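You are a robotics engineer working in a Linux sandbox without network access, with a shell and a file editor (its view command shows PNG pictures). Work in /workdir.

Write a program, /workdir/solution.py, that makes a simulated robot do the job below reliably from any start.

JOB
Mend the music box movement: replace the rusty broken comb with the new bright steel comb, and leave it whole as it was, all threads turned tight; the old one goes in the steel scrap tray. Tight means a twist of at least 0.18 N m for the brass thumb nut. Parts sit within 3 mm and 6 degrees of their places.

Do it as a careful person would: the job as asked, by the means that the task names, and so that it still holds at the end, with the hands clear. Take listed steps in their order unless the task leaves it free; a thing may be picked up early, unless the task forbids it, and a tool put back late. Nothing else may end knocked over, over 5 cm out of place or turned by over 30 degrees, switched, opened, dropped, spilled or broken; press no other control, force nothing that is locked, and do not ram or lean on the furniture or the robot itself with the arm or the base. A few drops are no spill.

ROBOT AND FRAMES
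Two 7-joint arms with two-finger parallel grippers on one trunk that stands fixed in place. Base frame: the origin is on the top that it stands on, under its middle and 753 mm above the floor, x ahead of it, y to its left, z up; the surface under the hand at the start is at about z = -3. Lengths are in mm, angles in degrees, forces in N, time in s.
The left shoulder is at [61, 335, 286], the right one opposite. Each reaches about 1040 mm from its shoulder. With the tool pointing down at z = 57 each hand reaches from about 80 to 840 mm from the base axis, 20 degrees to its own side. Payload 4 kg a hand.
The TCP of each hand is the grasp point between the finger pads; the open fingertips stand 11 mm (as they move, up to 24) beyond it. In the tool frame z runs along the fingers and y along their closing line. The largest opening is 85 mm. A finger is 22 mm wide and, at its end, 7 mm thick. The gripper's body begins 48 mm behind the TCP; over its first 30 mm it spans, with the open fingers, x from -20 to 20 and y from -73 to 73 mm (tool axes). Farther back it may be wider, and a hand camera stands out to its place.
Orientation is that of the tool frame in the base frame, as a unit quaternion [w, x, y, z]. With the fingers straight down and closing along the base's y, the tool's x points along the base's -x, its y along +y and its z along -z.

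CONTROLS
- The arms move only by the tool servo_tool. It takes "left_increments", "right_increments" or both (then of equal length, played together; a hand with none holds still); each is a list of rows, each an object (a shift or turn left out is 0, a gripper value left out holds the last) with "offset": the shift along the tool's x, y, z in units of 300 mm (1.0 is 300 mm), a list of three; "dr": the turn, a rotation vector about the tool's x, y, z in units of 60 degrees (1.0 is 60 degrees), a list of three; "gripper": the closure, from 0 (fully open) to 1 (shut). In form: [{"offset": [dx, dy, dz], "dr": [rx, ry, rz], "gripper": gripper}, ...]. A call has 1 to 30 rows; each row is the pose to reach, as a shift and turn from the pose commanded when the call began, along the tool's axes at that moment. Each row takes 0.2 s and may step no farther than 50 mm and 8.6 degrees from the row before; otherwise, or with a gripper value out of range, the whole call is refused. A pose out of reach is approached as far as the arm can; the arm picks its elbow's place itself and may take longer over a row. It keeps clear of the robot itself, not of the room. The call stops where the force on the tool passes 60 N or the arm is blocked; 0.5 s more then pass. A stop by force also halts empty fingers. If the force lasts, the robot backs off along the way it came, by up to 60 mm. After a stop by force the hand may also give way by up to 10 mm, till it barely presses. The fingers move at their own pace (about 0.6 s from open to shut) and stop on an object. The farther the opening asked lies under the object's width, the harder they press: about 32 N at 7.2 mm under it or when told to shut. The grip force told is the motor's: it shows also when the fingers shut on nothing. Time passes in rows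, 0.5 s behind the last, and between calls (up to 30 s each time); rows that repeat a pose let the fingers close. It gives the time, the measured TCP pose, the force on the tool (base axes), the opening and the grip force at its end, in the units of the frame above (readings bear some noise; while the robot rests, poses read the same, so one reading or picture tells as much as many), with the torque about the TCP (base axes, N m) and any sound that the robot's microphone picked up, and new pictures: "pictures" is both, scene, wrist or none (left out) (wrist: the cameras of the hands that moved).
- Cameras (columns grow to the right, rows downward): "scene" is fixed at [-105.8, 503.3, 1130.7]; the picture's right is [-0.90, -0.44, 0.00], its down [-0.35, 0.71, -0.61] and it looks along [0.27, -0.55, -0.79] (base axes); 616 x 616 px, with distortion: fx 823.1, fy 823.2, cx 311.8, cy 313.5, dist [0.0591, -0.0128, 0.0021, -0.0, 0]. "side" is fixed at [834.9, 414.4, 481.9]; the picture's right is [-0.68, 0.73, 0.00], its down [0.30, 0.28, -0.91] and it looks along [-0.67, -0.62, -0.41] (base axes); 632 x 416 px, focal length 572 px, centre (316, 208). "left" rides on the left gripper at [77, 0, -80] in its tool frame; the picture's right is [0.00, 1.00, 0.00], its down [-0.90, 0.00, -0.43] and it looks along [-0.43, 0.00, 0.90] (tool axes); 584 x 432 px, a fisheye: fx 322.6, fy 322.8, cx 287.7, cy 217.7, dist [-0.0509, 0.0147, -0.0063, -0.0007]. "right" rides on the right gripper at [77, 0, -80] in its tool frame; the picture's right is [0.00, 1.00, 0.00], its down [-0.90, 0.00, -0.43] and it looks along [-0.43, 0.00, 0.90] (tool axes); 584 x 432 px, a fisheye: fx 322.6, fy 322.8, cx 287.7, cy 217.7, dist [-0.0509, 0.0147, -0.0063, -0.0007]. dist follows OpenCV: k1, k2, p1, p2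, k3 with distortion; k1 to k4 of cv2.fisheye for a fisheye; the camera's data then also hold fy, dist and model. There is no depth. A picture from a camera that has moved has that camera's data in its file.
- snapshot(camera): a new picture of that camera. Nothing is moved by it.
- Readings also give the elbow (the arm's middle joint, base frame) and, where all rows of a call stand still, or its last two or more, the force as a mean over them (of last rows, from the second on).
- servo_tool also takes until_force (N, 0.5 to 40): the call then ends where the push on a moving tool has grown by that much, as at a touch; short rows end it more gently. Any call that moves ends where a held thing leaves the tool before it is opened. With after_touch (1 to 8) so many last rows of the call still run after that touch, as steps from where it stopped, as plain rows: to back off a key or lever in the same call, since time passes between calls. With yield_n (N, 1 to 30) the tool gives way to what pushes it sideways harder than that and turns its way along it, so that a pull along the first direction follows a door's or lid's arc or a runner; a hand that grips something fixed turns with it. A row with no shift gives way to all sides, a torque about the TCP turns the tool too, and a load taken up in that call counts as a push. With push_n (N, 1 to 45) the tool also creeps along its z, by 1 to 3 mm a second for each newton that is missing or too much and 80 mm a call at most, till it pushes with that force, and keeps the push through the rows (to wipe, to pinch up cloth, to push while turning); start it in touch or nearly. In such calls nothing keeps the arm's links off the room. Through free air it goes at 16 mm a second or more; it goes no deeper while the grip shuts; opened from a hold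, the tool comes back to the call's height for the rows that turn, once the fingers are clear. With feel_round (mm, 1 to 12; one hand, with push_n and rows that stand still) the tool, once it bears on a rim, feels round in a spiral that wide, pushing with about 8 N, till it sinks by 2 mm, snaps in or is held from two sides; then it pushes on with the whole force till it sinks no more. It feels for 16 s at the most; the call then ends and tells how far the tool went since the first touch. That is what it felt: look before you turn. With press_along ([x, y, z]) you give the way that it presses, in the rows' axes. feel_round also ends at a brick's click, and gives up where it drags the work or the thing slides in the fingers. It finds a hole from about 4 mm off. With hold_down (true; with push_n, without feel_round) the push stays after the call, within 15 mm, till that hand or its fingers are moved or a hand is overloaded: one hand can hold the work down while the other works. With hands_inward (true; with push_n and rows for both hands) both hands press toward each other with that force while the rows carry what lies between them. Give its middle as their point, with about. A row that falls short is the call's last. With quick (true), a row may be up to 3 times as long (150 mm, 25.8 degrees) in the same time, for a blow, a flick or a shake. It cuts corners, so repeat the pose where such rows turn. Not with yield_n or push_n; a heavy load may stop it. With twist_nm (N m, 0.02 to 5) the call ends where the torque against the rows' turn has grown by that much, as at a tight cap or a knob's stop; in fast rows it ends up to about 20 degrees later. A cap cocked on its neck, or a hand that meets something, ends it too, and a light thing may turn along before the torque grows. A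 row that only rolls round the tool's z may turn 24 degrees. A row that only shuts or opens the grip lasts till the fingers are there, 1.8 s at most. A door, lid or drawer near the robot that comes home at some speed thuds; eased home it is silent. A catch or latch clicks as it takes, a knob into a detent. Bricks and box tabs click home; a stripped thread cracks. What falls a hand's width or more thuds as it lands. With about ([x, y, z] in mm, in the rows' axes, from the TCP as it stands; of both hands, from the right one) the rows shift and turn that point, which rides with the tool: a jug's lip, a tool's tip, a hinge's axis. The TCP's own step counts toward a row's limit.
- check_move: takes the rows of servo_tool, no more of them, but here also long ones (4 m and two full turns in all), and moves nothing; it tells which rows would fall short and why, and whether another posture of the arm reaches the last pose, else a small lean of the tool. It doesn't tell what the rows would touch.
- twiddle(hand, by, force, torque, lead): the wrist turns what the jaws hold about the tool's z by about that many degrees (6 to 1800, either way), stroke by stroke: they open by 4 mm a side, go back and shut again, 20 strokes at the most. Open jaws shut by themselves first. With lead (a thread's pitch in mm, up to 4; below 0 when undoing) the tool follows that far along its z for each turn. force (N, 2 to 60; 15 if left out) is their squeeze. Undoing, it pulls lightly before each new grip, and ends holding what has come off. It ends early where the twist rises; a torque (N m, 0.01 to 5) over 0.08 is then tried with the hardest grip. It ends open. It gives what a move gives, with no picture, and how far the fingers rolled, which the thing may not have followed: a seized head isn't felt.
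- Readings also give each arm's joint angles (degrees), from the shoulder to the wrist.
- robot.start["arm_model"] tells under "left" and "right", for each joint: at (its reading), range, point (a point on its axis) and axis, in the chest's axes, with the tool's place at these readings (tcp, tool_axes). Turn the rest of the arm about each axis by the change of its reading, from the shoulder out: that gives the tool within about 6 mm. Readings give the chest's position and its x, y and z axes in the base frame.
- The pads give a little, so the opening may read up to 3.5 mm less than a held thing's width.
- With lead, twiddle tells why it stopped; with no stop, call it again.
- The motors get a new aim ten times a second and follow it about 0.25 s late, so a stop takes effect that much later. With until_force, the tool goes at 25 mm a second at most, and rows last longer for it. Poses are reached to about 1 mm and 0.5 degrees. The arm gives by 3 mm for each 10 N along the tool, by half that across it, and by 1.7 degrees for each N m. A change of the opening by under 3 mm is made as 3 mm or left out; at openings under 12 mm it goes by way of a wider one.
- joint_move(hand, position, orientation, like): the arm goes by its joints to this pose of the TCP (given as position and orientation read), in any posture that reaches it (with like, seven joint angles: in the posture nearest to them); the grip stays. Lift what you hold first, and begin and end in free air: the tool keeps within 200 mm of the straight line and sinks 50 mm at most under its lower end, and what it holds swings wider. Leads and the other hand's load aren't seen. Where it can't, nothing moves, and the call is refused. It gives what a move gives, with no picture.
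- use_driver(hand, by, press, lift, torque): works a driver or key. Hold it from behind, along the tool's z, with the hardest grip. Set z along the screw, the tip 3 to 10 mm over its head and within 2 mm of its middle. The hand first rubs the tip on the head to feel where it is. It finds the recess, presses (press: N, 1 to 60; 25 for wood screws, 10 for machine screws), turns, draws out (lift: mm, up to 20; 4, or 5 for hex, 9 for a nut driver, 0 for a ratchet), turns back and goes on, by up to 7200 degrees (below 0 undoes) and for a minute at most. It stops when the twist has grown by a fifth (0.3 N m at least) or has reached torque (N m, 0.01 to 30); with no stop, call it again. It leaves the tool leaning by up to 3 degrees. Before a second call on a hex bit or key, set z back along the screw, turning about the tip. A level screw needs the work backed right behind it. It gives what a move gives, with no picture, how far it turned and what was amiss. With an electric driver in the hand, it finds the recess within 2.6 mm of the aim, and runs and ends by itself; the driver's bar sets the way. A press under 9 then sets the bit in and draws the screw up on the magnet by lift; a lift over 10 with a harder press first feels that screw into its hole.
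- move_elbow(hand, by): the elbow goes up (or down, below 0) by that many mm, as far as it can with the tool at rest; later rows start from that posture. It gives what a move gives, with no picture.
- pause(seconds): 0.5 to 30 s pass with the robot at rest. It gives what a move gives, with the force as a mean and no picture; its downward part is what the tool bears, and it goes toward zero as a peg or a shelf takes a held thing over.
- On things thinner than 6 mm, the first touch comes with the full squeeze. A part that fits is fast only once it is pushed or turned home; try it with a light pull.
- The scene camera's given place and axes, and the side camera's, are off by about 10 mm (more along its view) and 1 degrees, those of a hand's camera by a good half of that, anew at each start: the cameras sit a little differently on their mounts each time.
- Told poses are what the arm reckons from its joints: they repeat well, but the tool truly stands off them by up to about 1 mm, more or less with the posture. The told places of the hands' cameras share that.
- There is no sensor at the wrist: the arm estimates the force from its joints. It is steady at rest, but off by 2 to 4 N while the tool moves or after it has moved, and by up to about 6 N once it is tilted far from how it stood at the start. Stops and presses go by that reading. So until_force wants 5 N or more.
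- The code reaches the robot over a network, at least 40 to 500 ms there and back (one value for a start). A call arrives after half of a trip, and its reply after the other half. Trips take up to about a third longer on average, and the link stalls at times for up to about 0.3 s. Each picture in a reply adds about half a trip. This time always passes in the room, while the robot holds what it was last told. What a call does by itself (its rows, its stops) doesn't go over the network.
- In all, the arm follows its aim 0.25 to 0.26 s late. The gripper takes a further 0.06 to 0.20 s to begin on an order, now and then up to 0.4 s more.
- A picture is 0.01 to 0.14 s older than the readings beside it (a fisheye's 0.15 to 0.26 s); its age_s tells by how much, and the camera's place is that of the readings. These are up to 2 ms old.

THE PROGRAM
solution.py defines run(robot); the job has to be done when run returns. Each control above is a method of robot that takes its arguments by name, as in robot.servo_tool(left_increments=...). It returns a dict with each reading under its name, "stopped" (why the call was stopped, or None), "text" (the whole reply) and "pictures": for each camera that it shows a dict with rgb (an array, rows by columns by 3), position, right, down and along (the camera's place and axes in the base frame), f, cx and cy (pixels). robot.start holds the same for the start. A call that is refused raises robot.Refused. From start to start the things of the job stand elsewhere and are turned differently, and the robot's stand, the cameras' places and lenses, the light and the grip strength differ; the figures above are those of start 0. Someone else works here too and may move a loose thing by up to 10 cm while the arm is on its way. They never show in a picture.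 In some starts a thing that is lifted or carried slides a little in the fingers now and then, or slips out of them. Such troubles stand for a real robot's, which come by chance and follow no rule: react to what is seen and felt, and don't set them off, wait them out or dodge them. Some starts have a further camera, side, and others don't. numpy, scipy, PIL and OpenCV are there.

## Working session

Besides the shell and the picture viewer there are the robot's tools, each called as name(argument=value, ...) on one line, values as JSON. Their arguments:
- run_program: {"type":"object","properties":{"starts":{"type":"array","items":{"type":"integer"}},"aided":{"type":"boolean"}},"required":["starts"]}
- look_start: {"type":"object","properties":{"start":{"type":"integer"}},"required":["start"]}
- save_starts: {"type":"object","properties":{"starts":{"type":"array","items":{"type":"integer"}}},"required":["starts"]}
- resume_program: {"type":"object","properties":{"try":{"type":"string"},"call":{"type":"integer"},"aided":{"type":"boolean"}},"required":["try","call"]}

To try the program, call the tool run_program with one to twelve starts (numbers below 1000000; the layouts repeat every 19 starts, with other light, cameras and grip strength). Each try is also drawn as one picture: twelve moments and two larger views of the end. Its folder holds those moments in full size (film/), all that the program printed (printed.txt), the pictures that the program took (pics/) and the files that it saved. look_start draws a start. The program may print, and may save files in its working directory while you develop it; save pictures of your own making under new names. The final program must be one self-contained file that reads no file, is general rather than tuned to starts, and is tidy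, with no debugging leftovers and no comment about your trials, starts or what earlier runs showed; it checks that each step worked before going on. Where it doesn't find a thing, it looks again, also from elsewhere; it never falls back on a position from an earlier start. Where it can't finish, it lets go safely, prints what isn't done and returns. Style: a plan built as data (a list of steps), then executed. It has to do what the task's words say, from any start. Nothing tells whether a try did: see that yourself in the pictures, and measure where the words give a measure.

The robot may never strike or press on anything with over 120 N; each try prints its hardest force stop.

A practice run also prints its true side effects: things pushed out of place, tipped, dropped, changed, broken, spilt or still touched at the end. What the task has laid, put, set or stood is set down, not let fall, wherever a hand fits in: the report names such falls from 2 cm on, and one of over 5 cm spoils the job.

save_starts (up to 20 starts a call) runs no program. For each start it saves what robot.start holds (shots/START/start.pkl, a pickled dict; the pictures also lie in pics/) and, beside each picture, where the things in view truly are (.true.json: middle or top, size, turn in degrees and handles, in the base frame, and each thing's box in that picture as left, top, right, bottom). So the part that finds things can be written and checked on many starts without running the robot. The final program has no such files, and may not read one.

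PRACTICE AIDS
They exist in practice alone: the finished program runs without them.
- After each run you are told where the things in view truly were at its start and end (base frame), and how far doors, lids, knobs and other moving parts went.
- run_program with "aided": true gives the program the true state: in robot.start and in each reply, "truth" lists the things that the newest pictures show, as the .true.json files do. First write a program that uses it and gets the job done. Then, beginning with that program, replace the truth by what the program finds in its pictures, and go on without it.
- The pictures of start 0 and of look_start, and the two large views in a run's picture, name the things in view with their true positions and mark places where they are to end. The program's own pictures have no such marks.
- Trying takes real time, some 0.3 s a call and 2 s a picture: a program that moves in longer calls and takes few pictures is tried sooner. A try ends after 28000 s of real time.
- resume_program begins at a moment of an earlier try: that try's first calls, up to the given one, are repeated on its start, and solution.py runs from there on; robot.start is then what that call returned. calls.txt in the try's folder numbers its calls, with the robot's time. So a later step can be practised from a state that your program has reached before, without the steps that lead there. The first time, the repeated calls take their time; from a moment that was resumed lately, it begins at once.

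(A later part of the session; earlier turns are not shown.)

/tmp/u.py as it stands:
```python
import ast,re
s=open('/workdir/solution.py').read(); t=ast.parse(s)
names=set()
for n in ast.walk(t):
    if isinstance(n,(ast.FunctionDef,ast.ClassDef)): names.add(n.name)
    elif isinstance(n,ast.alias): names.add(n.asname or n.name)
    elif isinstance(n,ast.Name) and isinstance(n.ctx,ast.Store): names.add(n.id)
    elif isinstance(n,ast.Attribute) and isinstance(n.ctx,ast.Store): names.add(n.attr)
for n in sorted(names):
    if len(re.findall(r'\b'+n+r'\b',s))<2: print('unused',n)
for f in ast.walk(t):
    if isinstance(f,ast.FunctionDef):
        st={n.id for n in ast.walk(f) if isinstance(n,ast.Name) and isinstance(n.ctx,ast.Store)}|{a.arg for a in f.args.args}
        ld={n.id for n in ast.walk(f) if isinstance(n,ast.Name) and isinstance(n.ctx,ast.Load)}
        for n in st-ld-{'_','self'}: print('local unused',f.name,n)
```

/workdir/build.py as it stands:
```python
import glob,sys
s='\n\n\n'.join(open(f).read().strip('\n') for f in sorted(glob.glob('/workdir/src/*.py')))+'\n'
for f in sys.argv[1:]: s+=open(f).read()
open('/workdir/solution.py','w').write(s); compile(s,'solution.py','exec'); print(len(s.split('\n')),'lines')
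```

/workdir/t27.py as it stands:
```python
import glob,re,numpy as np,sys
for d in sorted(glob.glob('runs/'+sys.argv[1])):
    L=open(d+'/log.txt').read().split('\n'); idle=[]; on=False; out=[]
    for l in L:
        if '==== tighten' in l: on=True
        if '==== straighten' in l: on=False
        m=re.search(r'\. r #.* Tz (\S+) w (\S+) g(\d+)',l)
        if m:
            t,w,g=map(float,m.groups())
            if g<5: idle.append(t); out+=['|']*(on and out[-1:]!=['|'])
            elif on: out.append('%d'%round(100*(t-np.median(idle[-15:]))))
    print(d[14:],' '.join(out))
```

```bash
cd /workdir && grep -E '====|recognise|choose|release|out of reach|blocked|SETBACK' runs/027_start1022/log.txt | sed -E 's/F \[[^]]*\]//' | cut -c1-220 | sed -n 8,50p; grep -c '\. check' runs/027_start1022/log.txt
```

```text
 110.2 carry_out ==== unscrew_nut () #41
 257.7 carry_out ==== lay_aside ('nut',) #115
 257.7 choose nut hold [-0.4 -0.  29.3] p-0.2 w26 goal [ -1.4 159.8   0. ] t0 (0s)
 266.8 release nut at[232.2 140.7  13.4] y-64 t0 h0.1
 275.0 recognise nut v28-29 0.84 nut at[231.8 140.   11.9] y-90 t0 (0s)
 275.0 carry_out ==== lay_aside ('bar',) #124
 275.0 choose bar hold [ 0.  -0.  22.4] p0.0 w50 goal [ 78.7 139.9   0. ] t0 (0s)
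 303.7 release bar at[309.4 114.3  10.5] y86 t0 h0.2
 311.9 recognise bar v34-35 0.85 bar at[309.6 114.8  10.4] y86 t0 (0s)
 311.9 carry_out ==== scrap ('old comb',) #147
 357.4 choose old comb hold [ 0.  -0.  22.1] p0.0 w52 goal [   8.2 -176.9    4. ] t0 (0s)
 384.5 release old comb at[ 218.7 -209.8   15.2] y-93 t0 h3.9
 392.9 recognise old comb v45-46 0.75 old comb at[ 219.1 -210.1   14.6] y-93 t0 (0s)
 392.9 carry_out ==== put_on ('new comb',) #182
 420.8 recognise new comb v47-48 0.85 new comb at[160.  217.8   6.3] y16 t9 (0s)
 456.0 choose new comb hold [-10.9   0.   24.5] p45.0 w52 goal [ 109.  -167.3    0. ] t0 (1s)
 487.4 release new comb at[ 306.7 -186.8   10.2] y146 t0 h-1.1
 497.8    . l #254 [ 318.6 -192.2  105.6] y77 t0  Tz 0.03 w 85.1 g0 J [  36   84 -103   71  -91 -104  176] left hand out of reach, approached as far as the arm can: row 7 (row 7: joint 7 at its end (1 is at the shoulder)
 497.8 recognise new comb v51-52 0.83 new comb at[ 306.4 -186.9   11. ] y146 t0 (0s)
 520.8    . l #305 [316.6 304.5 313.8] y90 t0  Tz 0.05 w 85.1 g0 J [ -39   64 -137  110 -136 -118  176] left hand out of reach, approached as far as the arm can: row 14 (row 14: joint 6, 7 at its end (1 is at the shoulde
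 520.8 SETBACK in choose the left arm did not get through
 538.2 recognise new comb v53-54 0.78 new comb at[ 306.8 -186.7   11.6] y146 t0 (0s)
 538.2 choose new comb hold [ 0.  -0.  22.1] p0.0 w52 goal [-0.  0. 40.] t0 (0s)
 569.8 release new comb at[233.8 -20.2  50.8] y-3 t0 h39.5
 579.5 recognise new comb v58-59 0.83 new comb at[234.6 -20.2  51.4] y-3 t0 (0s)
 579.5 carry_out ==== put_on ('bar',) #333
 586.7 recognise bar v60-61 0.84 bar at[309.8 115.    8.8] y87 t0 (0s)
 586.7 choose bar hold [-0.   0.  24.4] p-0.0 w50 goal [-0.  0. 51.] t0 (0s)
 613.0 release bar at[221.5 -19.7  60.9] y-3 t0 h50.6
 623.1 recognise bar v65-66 0.63 bar at[220.4 -19.5  61.2] y-3 t0 (0s)
 626.1 recognise bar v65-67 0.63 bar at[220.5 -20.3  61.4] y-3 t0 (0s)
 626.1 carry_out ==== put_on ('nut',) #363
 654.5 recognise nut v68-69 0.02 nut at[231.8 140.   11.9] y-90 t0 (0s)
 657.3 recognise nut v68-70 0.74 nut at[328.1 142.5  14.6] y-90 t0 (0s)
 666.6 recognise nut v71-72 0.87 nut at[328.1 142.1  12.6] y-90 t0 (0s)
 666.6 choose nut hold [-0.   0.  25.1] p-0.0 w26 goal [ 0.  0. 66.] t0 (0s)
 689.2 release nut at[219.9 -19.5  79.3] y-94 t0 h66.0
 696.7 recognise nut v76-77 0.70 nut at[220.2 -19.1  79.5] y-90 t0 (0s)
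 696.7 carry_out ==== run_nut_down () #399
 838.4 carry_out ==== tighten_nut () #468
 896.2 carry_out ==== straighten () #509
 901.6 carry_out ==== see_seated ('nut',) #512
 910.5 recognise nut v97-98 0.70 nut at[220.5 -17.8  73.6] y-90 t0 (0s)
95
```

run_program(starts=[50004,50015,50016,50023,50026,61234,72345,83456,94567,105678,216789,327890])

```text
start 50004: the program ran to its end; ended at 733 s after 408 calls; force stops 0; side effects: none; picture: runs/028_start50004/film.png
truly, at the start (base frame, mm): music box movement middle [250.0, -21.0, 40.0], turned -94.0 degrees; bright steel comb middle [161.0, 218.0, 5.0], turned -72.0 degrees; black clamp bar middle [220.0, -19.0, 58.0], turned -94.0 degrees; brass thumb nut middle [220.0, -19.0, 70.0], turned -94.0 degrees; rusty broken comb middle [234.0, -20.0, 48.0], turned -94.0 degrees; steel scrap tray top [217.0, -209.0, 7.0], turned -94.0 degrees; music box movement leaflet middle [465.0, -107.0, 127.0], turned -94.0 degrees; blue model chapel middle [630.0, -322.0, 76.0], turned 86.0 degrees; yellow model bakery middle [637.0, -209.0, 64.0], turned 86.0 degrees; red model lodge middle [659.0, 114.0, 67.0], turned 86.0 degrees; green model mill middle [666.0, 227.0, 69.0], turned 86.0 degrees; black light hub middle [648.0, -48.0, 29.0], turned 86.0 degrees; red project board middle [250.0, -21.0, -1.0], turned -94.0 degrees; white plug middle [732.0, -258.0, 10.0], turned 86.0 degrees; steel scrap tray middle [217.0, -209.0, 12.0], turned -94.0 degrees; white plug middle [756.0, 91.0, 10.0], turned 86.0 degrees
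truly, at the end (base frame, mm): music box movement middle [251.0, -22.0, 40.0], turned -94.0 degrees; bright steel comb middle [235.0, -21.0, 48.0], turned -95.0 degrees; black clamp bar middle [222.0, -20.0, 58.0], turned -93.0 degrees; brass thumb nut middle [221.0, -20.0, 70.0], turned -86.0 degrees; rusty broken comb middle [218.0, -211.0, 12.0], turned 176.0 degrees; steel scrap tray top [217.0, -209.0, 7.0], turned -94.0 degrees
The comb is replaced and the nut is tight.

start 50015: the program ran to its end; ended at 722 s after 401 calls; force stops 0; side effects: none; picture: runs/028_start50015/film.png
truly, at the start (base frame, mm): music box movement middle [218.0, -5.0, 41.0], turned -105.0 degrees; bright steel comb middle [151.0, 171.0, 7.0], turned -170.0 degrees; black clamp bar middle [189.0, 2.0, 59.0], turned -105.0 degrees; brass thumb nut middle [189.0, 2.0, 71.0], turned -105.0 degrees; rusty broken comb middle [202.0, -1.0, 49.0], turned -105.0 degrees; steel scrap tray top [150.0, -184.0, 8.0], turned -105.0 degrees; music box movement leaflet middle [430.0, -69.0, 129.0], turned -104.0 degrees; yellow model bakery middle [563.0, -263.0, 66.0], turned 75.0 degrees; blue model chapel middle [535.0, -372.0, 78.0], turned 75.0 degrees; red model lodge middle [645.0, 51.0, 68.0], turned 75.0 degrees; green model mill middle [673.0, 160.0, 71.0], turned 75.0 degrees; black light hub middle [604.0, -106.0, 30.0], turned 75.0 degrees; white plug middle [692.0, -159.0, 11.0], turned 75.0 degrees; steel scrap tray middle [150.0, -184.0, 13.0], turned -105.0 degrees; red project board middle [218.0, -5.0, 0.0], turned -105.0 degrees; brown project board middle [706.0, -132.0, 15.0], turned 75.0 degrees
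truly, at the end (base frame, mm): music box movement middle [217.0, -8.0, 41.0], turned -107.0 degrees; bright steel comb middle [201.0, -3.0, 49.0], turned -108.0 degrees; black clamp bar middle [188.0, 1.0, 59.0], turned -107.0 degrees; brass thumb nut middle [188.0, 1.0, 71.0], turned -161.0 degrees; rusty broken comb middle [150.0, -185.0, 13.0], turned 166.0 degrees; steel scrap tray top [151.0, -184.0, 8.0], turned -105.0 degrees
The comb is replaced and the nut is tight.

start 50016: the program ran to its end; ended at 858 s after 417 calls; force stops 0; side effects: none; picture: runs/028_start50016/film.png
truly, at the start (base frame, mm): music box movement middle [289.0, 10.0, 35.0], turned -85.0 degrees; bright steel comb middle [156.0, 179.0, -1.0], turned 66.0 degrees; black clamp bar middle [259.0, 7.0, 54.0], turned -85.0 degrees; brass thumb nut middle [259.0, 7.0, 66.0], turned -85.0 degrees; rusty broken comb middle [272.0, 8.0, 44.0], turned -85.0 degrees; steel scrap tray top [286.0, -181.0, 2.0], turned -85.0 degrees; music box movement leaflet middle [512.0, 0.0, 123.0], turned -85.0 degrees; steel scrap tray middle [286.0, -181.0, 7.0], turned -85.0 degrees; yellow model bakery middle [701.0, -114.0, 60.0], turned 95.0 degrees; red project board middle [289.0, 10.0, -6.0], turned -85.0 degrees; blue model chapel middle [711.0, -227.0, 72.0], turned 95.0 degrees; red model lodge middle [671.0, 208.0, 63.0], turned 95.0 degrees; green model mill middle [660.0, 321.0, 65.0], turned 95.0 degrees
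truly, at the end (base frame, mm): music box movement middle [289.0, 7.0, 35.0], turned -84.0 degrees; bright steel comb middle [273.0, 5.0, 44.0], turned -84.0 degrees; black clamp bar middle [259.0, 4.0, 54.0], turned -83.0 degrees; brass thumb nut middle [259.0, 4.0, 66.0], turned -130.0 degrees; rusty broken comb middle [287.0, -182.0, 8.0], turned -174.0 degrees; steel scrap tray top [287.0, -181.0, 2.0], turned -85.0 degrees
Setback: the nut is not where it was
The comb is replaced and the nut is tight.

start 50023: the program ran to its end; ended at 807 s after 421 calls; force stops 0; side effects: none; picture: runs/028_start50023/film.png
truly, at the start (base frame, mm): music box movement middle [250.0, -21.0, 36.0], turned -94.0 degrees; bright steel comb middle [161.0, 218.0, 2.0], turned -72.0 degrees; black clamp bar middle [220.0, -19.0, 55.0], turned -94.0 degrees; brass thumb nut middle [220.0, -19.0, 67.0], turned -94.0 degrees; rusty broken comb middle [234.0, -20.0, 45.0], turned -94.0 degrees; steel scrap tray top [217.0, -209.0, 3.0], turned -94.0 degrees; music box movement leaflet middle [465.0, -107.0, 124.0], turned -94.0 degrees; blue model chapel middle [630.0, -322.0, 73.0], turned 86.0 degrees; yellow model bakery middle [637.0, -209.0, 61.0], turned 86.0 degrees; red model lodge middle [659.0, 114.0, 64.0], turned 86.0 degrees; green model mill middle [666.0, 227.0, 66.0], turned 86.0 degrees; white plug middle [732.0, -258.0, 6.0], turned 86.0 degrees; steel scrap tray middle [217.0, -209.0, 8.0], turned -94.0 degrees; black light hub middle [648.0, -48.0, 25.0], turned 86.0 degrees; red project board middle [250.0, -21.0, -5.0], turned -94.0 degrees; white plug middle [736.0, -199.0, 6.0], turned 86.0 degrees
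truly, at the end (base frame, mm): music box movement middle [249.0, -21.0, 36.0], turned -94.0 degrees; bright steel comb middle [234.0, -20.0, 45.0], turned -94.0 degrees; black clamp bar middle [220.0, -19.0, 55.0], turned -94.0 degrees; brass thumb nut middle [219.0, -19.0, 67.0], turned -131.0 degrees; rusty broken comb middle [216.0, -211.0, 9.0], turned 177.0 degrees; steel scrap tray top [217.0, -209.0, 3.0], turned -94.0 degrees
The comb is replaced and the nut is tight.

start 50026: the program ran to its end; ended at 912 s after 414 calls; force stops 0; side effects: none; picture: runs/028_start50026/film.png
truly, at the start (base frame, mm): music box movement middle [214.0, -5.0, 38.0], turned -103.0 degrees; bright steel comb middle [154.0, 180.0, 7.0], turned -42.0 degrees; black clamp bar middle [185.0, 2.0, 56.0], turned -103.0 degrees; brass thumb nut middle [185.0, 2.0, 68.0], turned -103.0 degrees; rusty broken comb middle [198.0, -1.0, 46.0], turned -103.0 degrees; steel scrap tray top [152.0, -185.0, 5.0], turned -103.0 degrees; yellow model bakery middle [567.0, -251.0, 62.0], turned 77.0 degrees; music box movement leaflet middle [424.0, -39.0, 125.0], turned -103.0 degrees; blue model chapel middle [542.0, -361.0, 74.0], turned 77.0 degrees; black light hub middle [603.0, -93.0, 27.0], turned 77.0 degrees; white plug middle [653.0, -314.0, 8.0], turned 77.0 degrees; white plug middle [692.0, -144.0, 8.0], turned 77.0 degrees; brown project board middle [706.0, -116.0, 12.0], turned 77.0 degrees; red model lodge middle [639.0, 65.0, 65.0], turned 77.0 degrees; white plug middle [705.0, -86.0, 8.0], turned 77.0 degrees; green model mill middle [664.0, 175.0, 67.0], turned 77.0 degrees
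truly, at the end (base frame, mm): music box movement middle [211.0, -9.0, 38.0], turned -107.0 degrees; bright steel comb middle [196.0, -4.0, 46.0], turned -108.0 degrees; black clamp bar middle [182.0, 0.0, 56.0], turned -108.0 degrees; brass thumb nut middle [183.0, 0.0, 68.0], turned -159.0 degrees; rusty broken comb middle [152.0, -187.0, 10.0], turned 168.0 degrees; steel scrap tray top [152.0, -185.0, 5.0], turned -103.0 degrees
The comb is replaced and the nut is tight.

start 61234: the program ran to its end; ended at 734 s after 420 calls; force stops 0; side effects: none; picture: runs/028_start61234/film.png
truly, at the start (base frame, mm): music box movement middle [249.0, -21.0, 41.0], turned -102.0 degrees; bright steel comb middle [257.0, 182.0, 9.0], turned -108.0 degrees; black clamp bar middle [220.0, -15.0, 59.0], turned -102.0 degrees; brass thumb nut middle [220.0, -14.0, 71.0], turned -102.0 degrees; rusty broken comb middle [233.0, -17.0, 49.0], turned -102.0 degrees; steel scrap tray top [189.0, -202.0, 8.0], turned -102.0 degrees; music box movement leaflet middle [461.0, -73.0, 128.0], turned -102.0 degrees; green model mill middle [697.0, 163.0, 70.0], turned 78.0 degrees; red model lodge middle [673.0, 53.0, 68.0], turned 78.0 degrees; yellow model bakery middle [604.0, -264.0, 65.0], turned 78.0 degrees; blue model chapel middle [580.0, -374.0, 77.0], turned 78.0 degrees; black light hub middle [639.0, -106.0, 30.0], turned 78.0 degrees; steel scrap tray middle [189.0, -202.0, 13.0], turned -102.0 degrees; white plug middle [778.0, 73.0, 11.0], turned 78.0 degrees; red project board middle [249.0, -21.0, 0.0], turned -102.0 degrees; white plug middle [766.0, 16.0, 11.0], turned 78.0 degrees
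truly, at the end (base frame, mm): music box movement middle [246.0, -26.0, 41.0], turned -105.0 degrees; bright steel comb middle [230.0, -22.0, 49.0], turned -105.0 degrees; black clamp bar middle [217.0, -19.0, 59.0], turned -105.0 degrees; brass thumb nut middle [217.0, -19.0, 71.0], turned 158.0 degrees; rusty broken comb middle [190.0, -203.0, 13.0], turned 168.0 degrees; steel scrap tray top [190.0, -202.0, 8.0], turned -102.0 degrees
The comb is replaced and the nut is tight.

start 72345: the program ran to its end; ended at 692 s after 399 calls; force stops 0; side effects: none; picture: runs/028_start72345/film.png
truly, at the start (base frame, mm): music box movement middle [258.0, 15.0, 36.0], turned -75.0 degrees; bright steel comb middle [148.0, 209.0, 4.0], turned -18.0 degrees; black clamp bar middle [229.0, 8.0, 54.0], turned -75.0 degrees; brass thumb nut middle [229.0, 8.0, 66.0], turned -75.0 degrees; rusty broken comb middle [242.0, 11.0, 44.0], turned -75.0 degrees; steel scrap tray top [287.0, -173.0, 3.0], turned -75.0 degrees; red model lodge middle [596.0, 298.0, 63.0], turned 105.0 degrees; green model mill middle [568.0, 407.0, 65.0], turned 105.0 degrees; music box movement leaflet middle [463.0, 96.0, 123.0], turned -75.0 degrees; black light hub middle [637.0, 141.0, 25.0], turned 105.0 degrees; steel scrap tray middle [287.0, -173.0, 8.0], turned -75.0 degrees; white plug middle [681.0, 364.0, 6.0], turned 105.0 degrees; white plug middle [696.0, 307.0, 6.0], turned 105.0 degrees; white plug middle [725.0, 195.0, 6.0], turned 105.0 degrees; brown project board middle [739.0, 168.0, 10.0], turned 105.0 degrees; blue model chapel middle [706.0, -125.0, 72.0], turned 105.0 degrees
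truly, at the end (base frame, mm): music box movement middle [258.0, 16.0, 36.0], turned -75.0 degrees; bright steel comb middle [243.0, 12.0, 44.0], turned -75.0 degrees; black clamp bar middle [229.0, 8.0, 54.0], turned -75.0 degrees; brass thumb nut middle [229.0, 9.0, 66.0], turned -142.0 degrees; rusty broken comb middle [288.0, -175.0, 8.0], turned 14.0 degrees; steel scrap tray top [287.0, -173.0, 3.0], turned -75.0 degrees
The comb is replaced and the nut is tight.

start 83456: the program ran to its end; ended at 750 s after 430 calls; force stops 0; side effects: none; picture: runs/028_start83456/film.png
truly, at the start (base frame, mm): music box movement middle [289.0, 10.0, 44.0], turned -85.0 degrees; bright steel comb middle [156.0, 179.0, 7.0], turned 66.0 degrees; black clamp bar middle [259.0, 7.0, 62.0], turned -85.0 degrees; brass thumb nut middle [259.0, 7.0, 74.0], turned -85.0 degrees; rusty broken comb middle [272.0, 8.0, 52.0], turned -85.0 degrees; steel scrap tray top [286.0, -181.0, 11.0], turned -85.0 degrees; music box movement leaflet middle [512.0, 0.0, 131.0], turned -85.0 degrees; red model lodge middle [671.0, 208.0, 71.0], turned 95.0 degrees; green model mill middle [660.0, 321.0, 73.0], turned 95.0 degrees; red project board middle [289.0, 10.0, 3.0], turned -85.0 degrees; steel scrap tray middle [286.0, -181.0, 16.0], turned -85.0 degrees
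truly, at the end (base frame, mm): music box movement middle [288.0, 11.0, 44.0], turned -85.0 degrees; bright steel comb middle [272.0, 9.0, 52.0], turned -85.0 degrees; black clamp bar middle [259.0, 8.0, 62.0], turned -85.0 degrees; brass thumb nut middle [259.0, 8.0, 74.0], turned -58.0 degrees; rusty broken comb middle [286.0, -182.0, 16.0], turned -175.0 degrees; steel scrap tray top [286.0, -181.0, 11.0], turned -85.0 degrees
Setback: the nut slipped out of the fingers
The comb is replaced and the nut is tight.

start 94567: the program ran to its end; ended at 820 s after 398 calls; force stops 0; side effects: none; picture: runs/028_start94567/film.png
truly, at the start (base frame, mm): music box movement middle [267.0, -51.0, 38.0], turned -100.0 degrees; bright steel comb middle [218.0, 176.0, 6.0], turned -34.0 degrees; black clamp bar middle [237.0, -46.0, 56.0], turned -100.0 degrees; brass thumb nut middle [237.0, -46.0, 68.0], turned -100.0 degrees; rusty broken comb middle [251.0, -48.0, 46.0], turned -100.0 degrees; steel scrap tray top [215.0, -235.0, 5.0], turned -100.0 degrees; music box movement leaflet middle [464.0, -167.0, 125.0], turned -99.0 degrees; yellow model bakery middle [632.0, -279.0, 62.0], turned 80.0 degrees; blue model chapel middle [613.0, -390.0, 74.0], turned 80.0 degrees; red model lodge middle [687.0, 41.0, 65.0], turned 80.0 degrees; green model mill middle [707.0, 152.0, 67.0], turned 80.0 degrees; black light hub middle [660.0, -119.0, 27.0], turned 80.0 degrees; red project board middle [267.0, -51.0, -3.0], turned -100.0 degrees; white plug middle [722.0, -337.0, 8.0], turned 80.0 degrees; white plug middle [732.0, -279.0, 8.0], turned 80.0 degrees; steel scrap tray middle [215.0, -235.0, 10.0], turned -100.0 degrees
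truly, at the end (base frame, mm): music box movement middle [262.0, -53.0, 38.0], turned -105.0 degrees; bright steel comb middle [246.0, -49.0, 46.0], turned -106.0 degrees; black clamp bar middle [233.0, -45.0, 56.0], turned -105.0 degrees; brass thumb nut middle [233.0, -46.0, 68.0], turned -158.0 degrees; rusty broken comb middle [214.0, -235.0, 10.0], turned 170.0 degrees; steel scrap tray top [214.0, -235.0, 5.0], turned -100.0 degrees
The comb is replaced and the nut is tight.

start 105678: the program ran to its end; ended at 733 s after 407 calls; force stops 0; side effects: none; picture: runs/028_start105678/film.png
truly, at the start (base frame, mm): music box movement middle [262.0, -36.0, 43.0], turned -100.0 degrees; bright steel comb middle [273.0, 111.0, 11.0], turned 93.0 degrees; black clamp bar middle [233.0, -30.0, 61.0], turned -100.0 degrees; brass thumb nut middle [233.0, -30.0, 73.0], turned -100.0 degrees; rusty broken comb middle [246.0, -33.0, 51.0], turned -100.0 degrees; steel scrap tray top [209.0, -219.0, 10.0], turned -100.0 degrees; music box movement leaflet middle [468.0, -122.0, 130.0], turned -100.0 degrees; yellow model bakery middle [626.0, -265.0, 67.0], turned 80.0 degrees; blue model chapel middle [607.0, -377.0, 79.0], turned 80.0 degrees; red model lodge middle [683.0, 54.0, 70.0], turned 80.0 degrees; black light hub middle [655.0, -106.0, 32.0], turned 80.0 degrees; green model mill middle [703.0, 165.0, 72.0], turned 80.0 degrees; red project board middle [262.0, -36.0, 2.0], turned -100.0 degrees; steel scrap tray middle [209.0, -219.0, 15.0], turned -100.0 degrees; white plug middle [746.0, -152.0, 13.0], turned 80.0 degrees; brown project board middle [759.0, -124.0, 17.0], turned 80.0 degrees
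truly, at the end (base frame, mm): music box movement middle [263.0, -35.0, 43.0], turned -100.0 degrees; bright steel comb middle [247.0, -32.0, 51.0], turned -100.0 degrees; black clamp bar middle [234.0, -30.0, 61.0], turned -100.0 degrees; brass thumb nut middle [233.0, -30.0, 73.0], turned -113.0 degrees; rusty broken comb middle [210.0, -219.0, 15.0], turned 169.0 degrees; steel scrap tray top [209.0, -220.0, 10.0], turned -100.0 degrees
Setback: the bar slipped out of the fingers
The comb is replaced and the nut is tight.

start 216789: the program ran to its end; ended at 703 s after 392 calls; force stops 0; side effects: none; picture: runs/028_start216789/film.png
truly, at the start (base frame, mm): music box movement middle [214.0, -5.0, 39.0], turned -103.0 degrees; bright steel comb middle [154.0, 180.0, 8.0], turned -42.0 degrees; black clamp bar middle [185.0, 2.0, 57.0], turned -103.0 degrees; brass thumb nut middle [185.0, 2.0, 69.0], turned -103.0 degrees; rusty broken comb middle [198.0, -1.0, 47.0], turned -103.0 degrees; steel scrap tray top [152.0, -185.0, 6.0], turned -103.0 degrees; music box movement leaflet middle [424.0, -39.0, 126.0], turned -103.0 degrees; yellow model bakery middle [567.0, -251.0, 63.0], turned 77.0 degrees; red model lodge middle [639.0, 65.0, 66.0], turned 77.0 degrees; green model mill middle [664.0, 175.0, 68.0], turned 77.0 degrees; blue model chapel middle [542.0, -361.0, 75.0], turned 77.0 degrees; black light hub middle [603.0, -93.0, 28.0], turned 77.0 degrees; red project board middle [214.0, -5.0, -2.0], turned -103.0 degrees; white plug middle [692.0, -144.0, 9.0], turned 77.0 degrees; steel scrap tray middle [152.0, -185.0, 11.0], turned -103.0 degrees; brown project board middle [706.0, -116.0, 13.0], turned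 77.0 degrees
truly, at the end (base frame, mm): music box movement middle [216.0, -4.0, 39.0], turned -103.0 degrees; bright steel comb middle [200.0, 0.0, 47.0], turned -103.0 degrees; black clamp bar middle [186.0, 3.0, 57.0], turned -103.0 degrees; brass thumb nut middle [187.0, 3.0, 69.0], turned -149.0 degrees; rusty broken comb middle [152.0, -185.0, 11.0], turned 167.0 degrees; steel scrap tray top [152.0, -185.0, 6.0], turned -103.0 degrees
The comb is replaced and the nut is tight.

start 327890: the program ran to its end; ended at 759 s after 402 calls; force stops 0; side effects: none; picture: runs/028_start327890/film.png
truly, at the start (base frame, mm): music box movement middle [218.0, -5.0, 42.0], turned -105.0 degrees; bright steel comb middle [151.0, 171.0, 8.0], turned -170.0 degrees; black clamp bar middle [189.0, 2.0, 60.0], turned -105.0 degrees; brass thumb nut middle [189.0, 2.0, 72.0], turned -105.0 degrees; rusty broken comb middle [202.0, -1.0, 50.0], turned -105.0 degrees; steel scrap tray top [150.0, -184.0, 9.0], turned -105.0 degrees; music box movement leaflet middle [430.0, -69.0, 129.0], turned -104.0 degrees; yellow model bakery middle [563.0, -263.0, 66.0], turned 75.0 degrees; black light hub middle [604.0, -106.0, 31.0], turned 75.0 degrees; green model mill middle [673.0, 160.0, 71.0], turned 75.0 degrees; red model lodge middle [645.0, 51.0, 69.0], turned 75.0 degrees; blue model chapel middle [535.0, -372.0, 78.0], turned 75.0 degrees; red project board middle [218.0, -5.0, 1.0], turned -105.0 degrees; brown project board middle [706.0, -132.0, 16.0], turned 75.0 degrees; steel scrap tray middle [150.0, -184.0, 14.0], turned -105.0 degrees; white lead middle [775.0, -241.0, 8.0]
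truly, at the end (base frame, mm): music box movement middle [217.0, -5.0, 42.0], turned -105.0 degrees; bright steel comb middle [202.0, -1.0, 50.0], turned -105.0 degrees; black clamp bar middle [188.0, 2.0, 60.0], turned -105.0 degrees; brass thumb nut middle [188.0, 2.0, 72.0], turned 153.0 degrees; rusty broken comb middle [151.0, -184.0, 14.0], turned 165.0 degrees; steel scrap tray top [151.0, -184.0, 9.0], turned -105.0 degrees
The comb is replaced and the nut is tight.
```

```bash
cd /workdir && python t27.py '028_*' | sed -E 's/^([0-9]+) .*(\|[^|]*\|[^|]*\|)$/\1 \2/'; grep -il crack runs/02[78]_*/log.txt; python build.py; cp solution.py v/final.py; python /tmp/u.py; awk 'length>120' solution.py; grep -nE 'open\(|pickle|truth|print\(|#' solution.py | cut -c1-150
```

```text
105678 | -8 -4 -7 7 29 36 47 | 4 10 30 21 |
216789 | 0 7 13 18 32 29 49 | 11 9 47 37 |
327890 | 12 15 3 -4 8 24 22 37 54 | 11 13 30 29 |
50004 | -2 -3 -6 -10 7 16 24 41 37 47 | 9 11 44 42 |
50015 | 5 -8 -8 13 33 33 52 | -5 -6 60 81 |
50016 | -1 -1 -11 -10 6 -2 6 11 40 36 33 | 10 10 8 -13 41 40 43 |
50023 | 5 8 26 1 2 43 51 53 | 9 16 32 |
50026 | -13 -20 23 24 53 32 | -7 6 42 19 11 4 -1 51 39 47 |
61234 | -5 -7 31 46 41 | 11 17 39 |
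72345 | 5 4 5 3 3 4 15 18 25 42 51 | 14 13 44 45 |
83456 | -5 -4 0 -16 -16 0 22 20 26 40 46 | 2 12 46 49 48 |
94567 | -1 -4 16 4 41 51 68 | 18 16 38 21 |
1523 lines
23:# ---------------------------------------------------------------- geometry
107:# ---------------------------------------------------------------- shapes
179:        self.contrast = contrast    # 1: lighter than what is round it, -1: darker, 0: either
180:        self.tint = tint            # its tones of red over green and of green over blue
203:        self.seat = seat        # height of its underside in the finished movement
204:        self.grips = grips      # (turn of the closing line about z, width, middle of the grip)
205:        self.twins = [about_z(yaw) for yaw in range(0, 360, period)]    # turns after which it looks the same
206:        self.warmth = warmth    # range of (red - blue) / (red + blue) on its faces
207:        self.shade = shade      # range of their green over that of the whole picture
208:        self.lost = False       # whether its pose is only a guess
318:# ---------------------------------------------------------------- pictures
449:FLAT = (30, 30, 0, 0, 0, 20)        # how far a pose may give: shifts (mm), turns (degrees)
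626:# ---------------------------------------------------------------- arms
639:        self.load = None        # the part in the fingers
640:        self.hold = None        # its pose in the tool frame
641:        self.width = None       # the opening at which it was gripped
642:        self.balked = []        # poses that it failed to get to
643:        self.idle_twists = []   # what the torque has read with nothing gripped
763:# ---------------------------------------------------------------- the bench
765:CLEAR = 125                      # height of the TCP over the board at which the hand passes over everything
766:LEDGES = (-8, 0, 4, 20, 23, 51)  # heights of the table, the board, the tray, the base, the plate and the comb
774:        self.arm = self.right       # the one that is over the bench
778:        self.home = None            # where the movement stood at first
779:        self.adrift = False         # whether the movement or the tray has to be found anew
780:        self.variant = 0            # 0 to 2: after a setback things are looked at from other places
996:# ---------------------------------------------------------------- handling
998:PLAY = 12       # how much wider than a part the fingers open
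999:NUT_GRIP = 29   # height of the TCP over the nut's underside while the nut is turned
1001:TIGHT = 0.35    # twist (N m) to which the nut is turned
1305:# ---------------------------------------------------------------- the job
1490:                print(f"Setback: {setback}")
1518:            print("Not done:", "; ".join(task for task, *_ in PLAN[index:]))
1521:        print("The comb is replaced and the nut is tight.")
```

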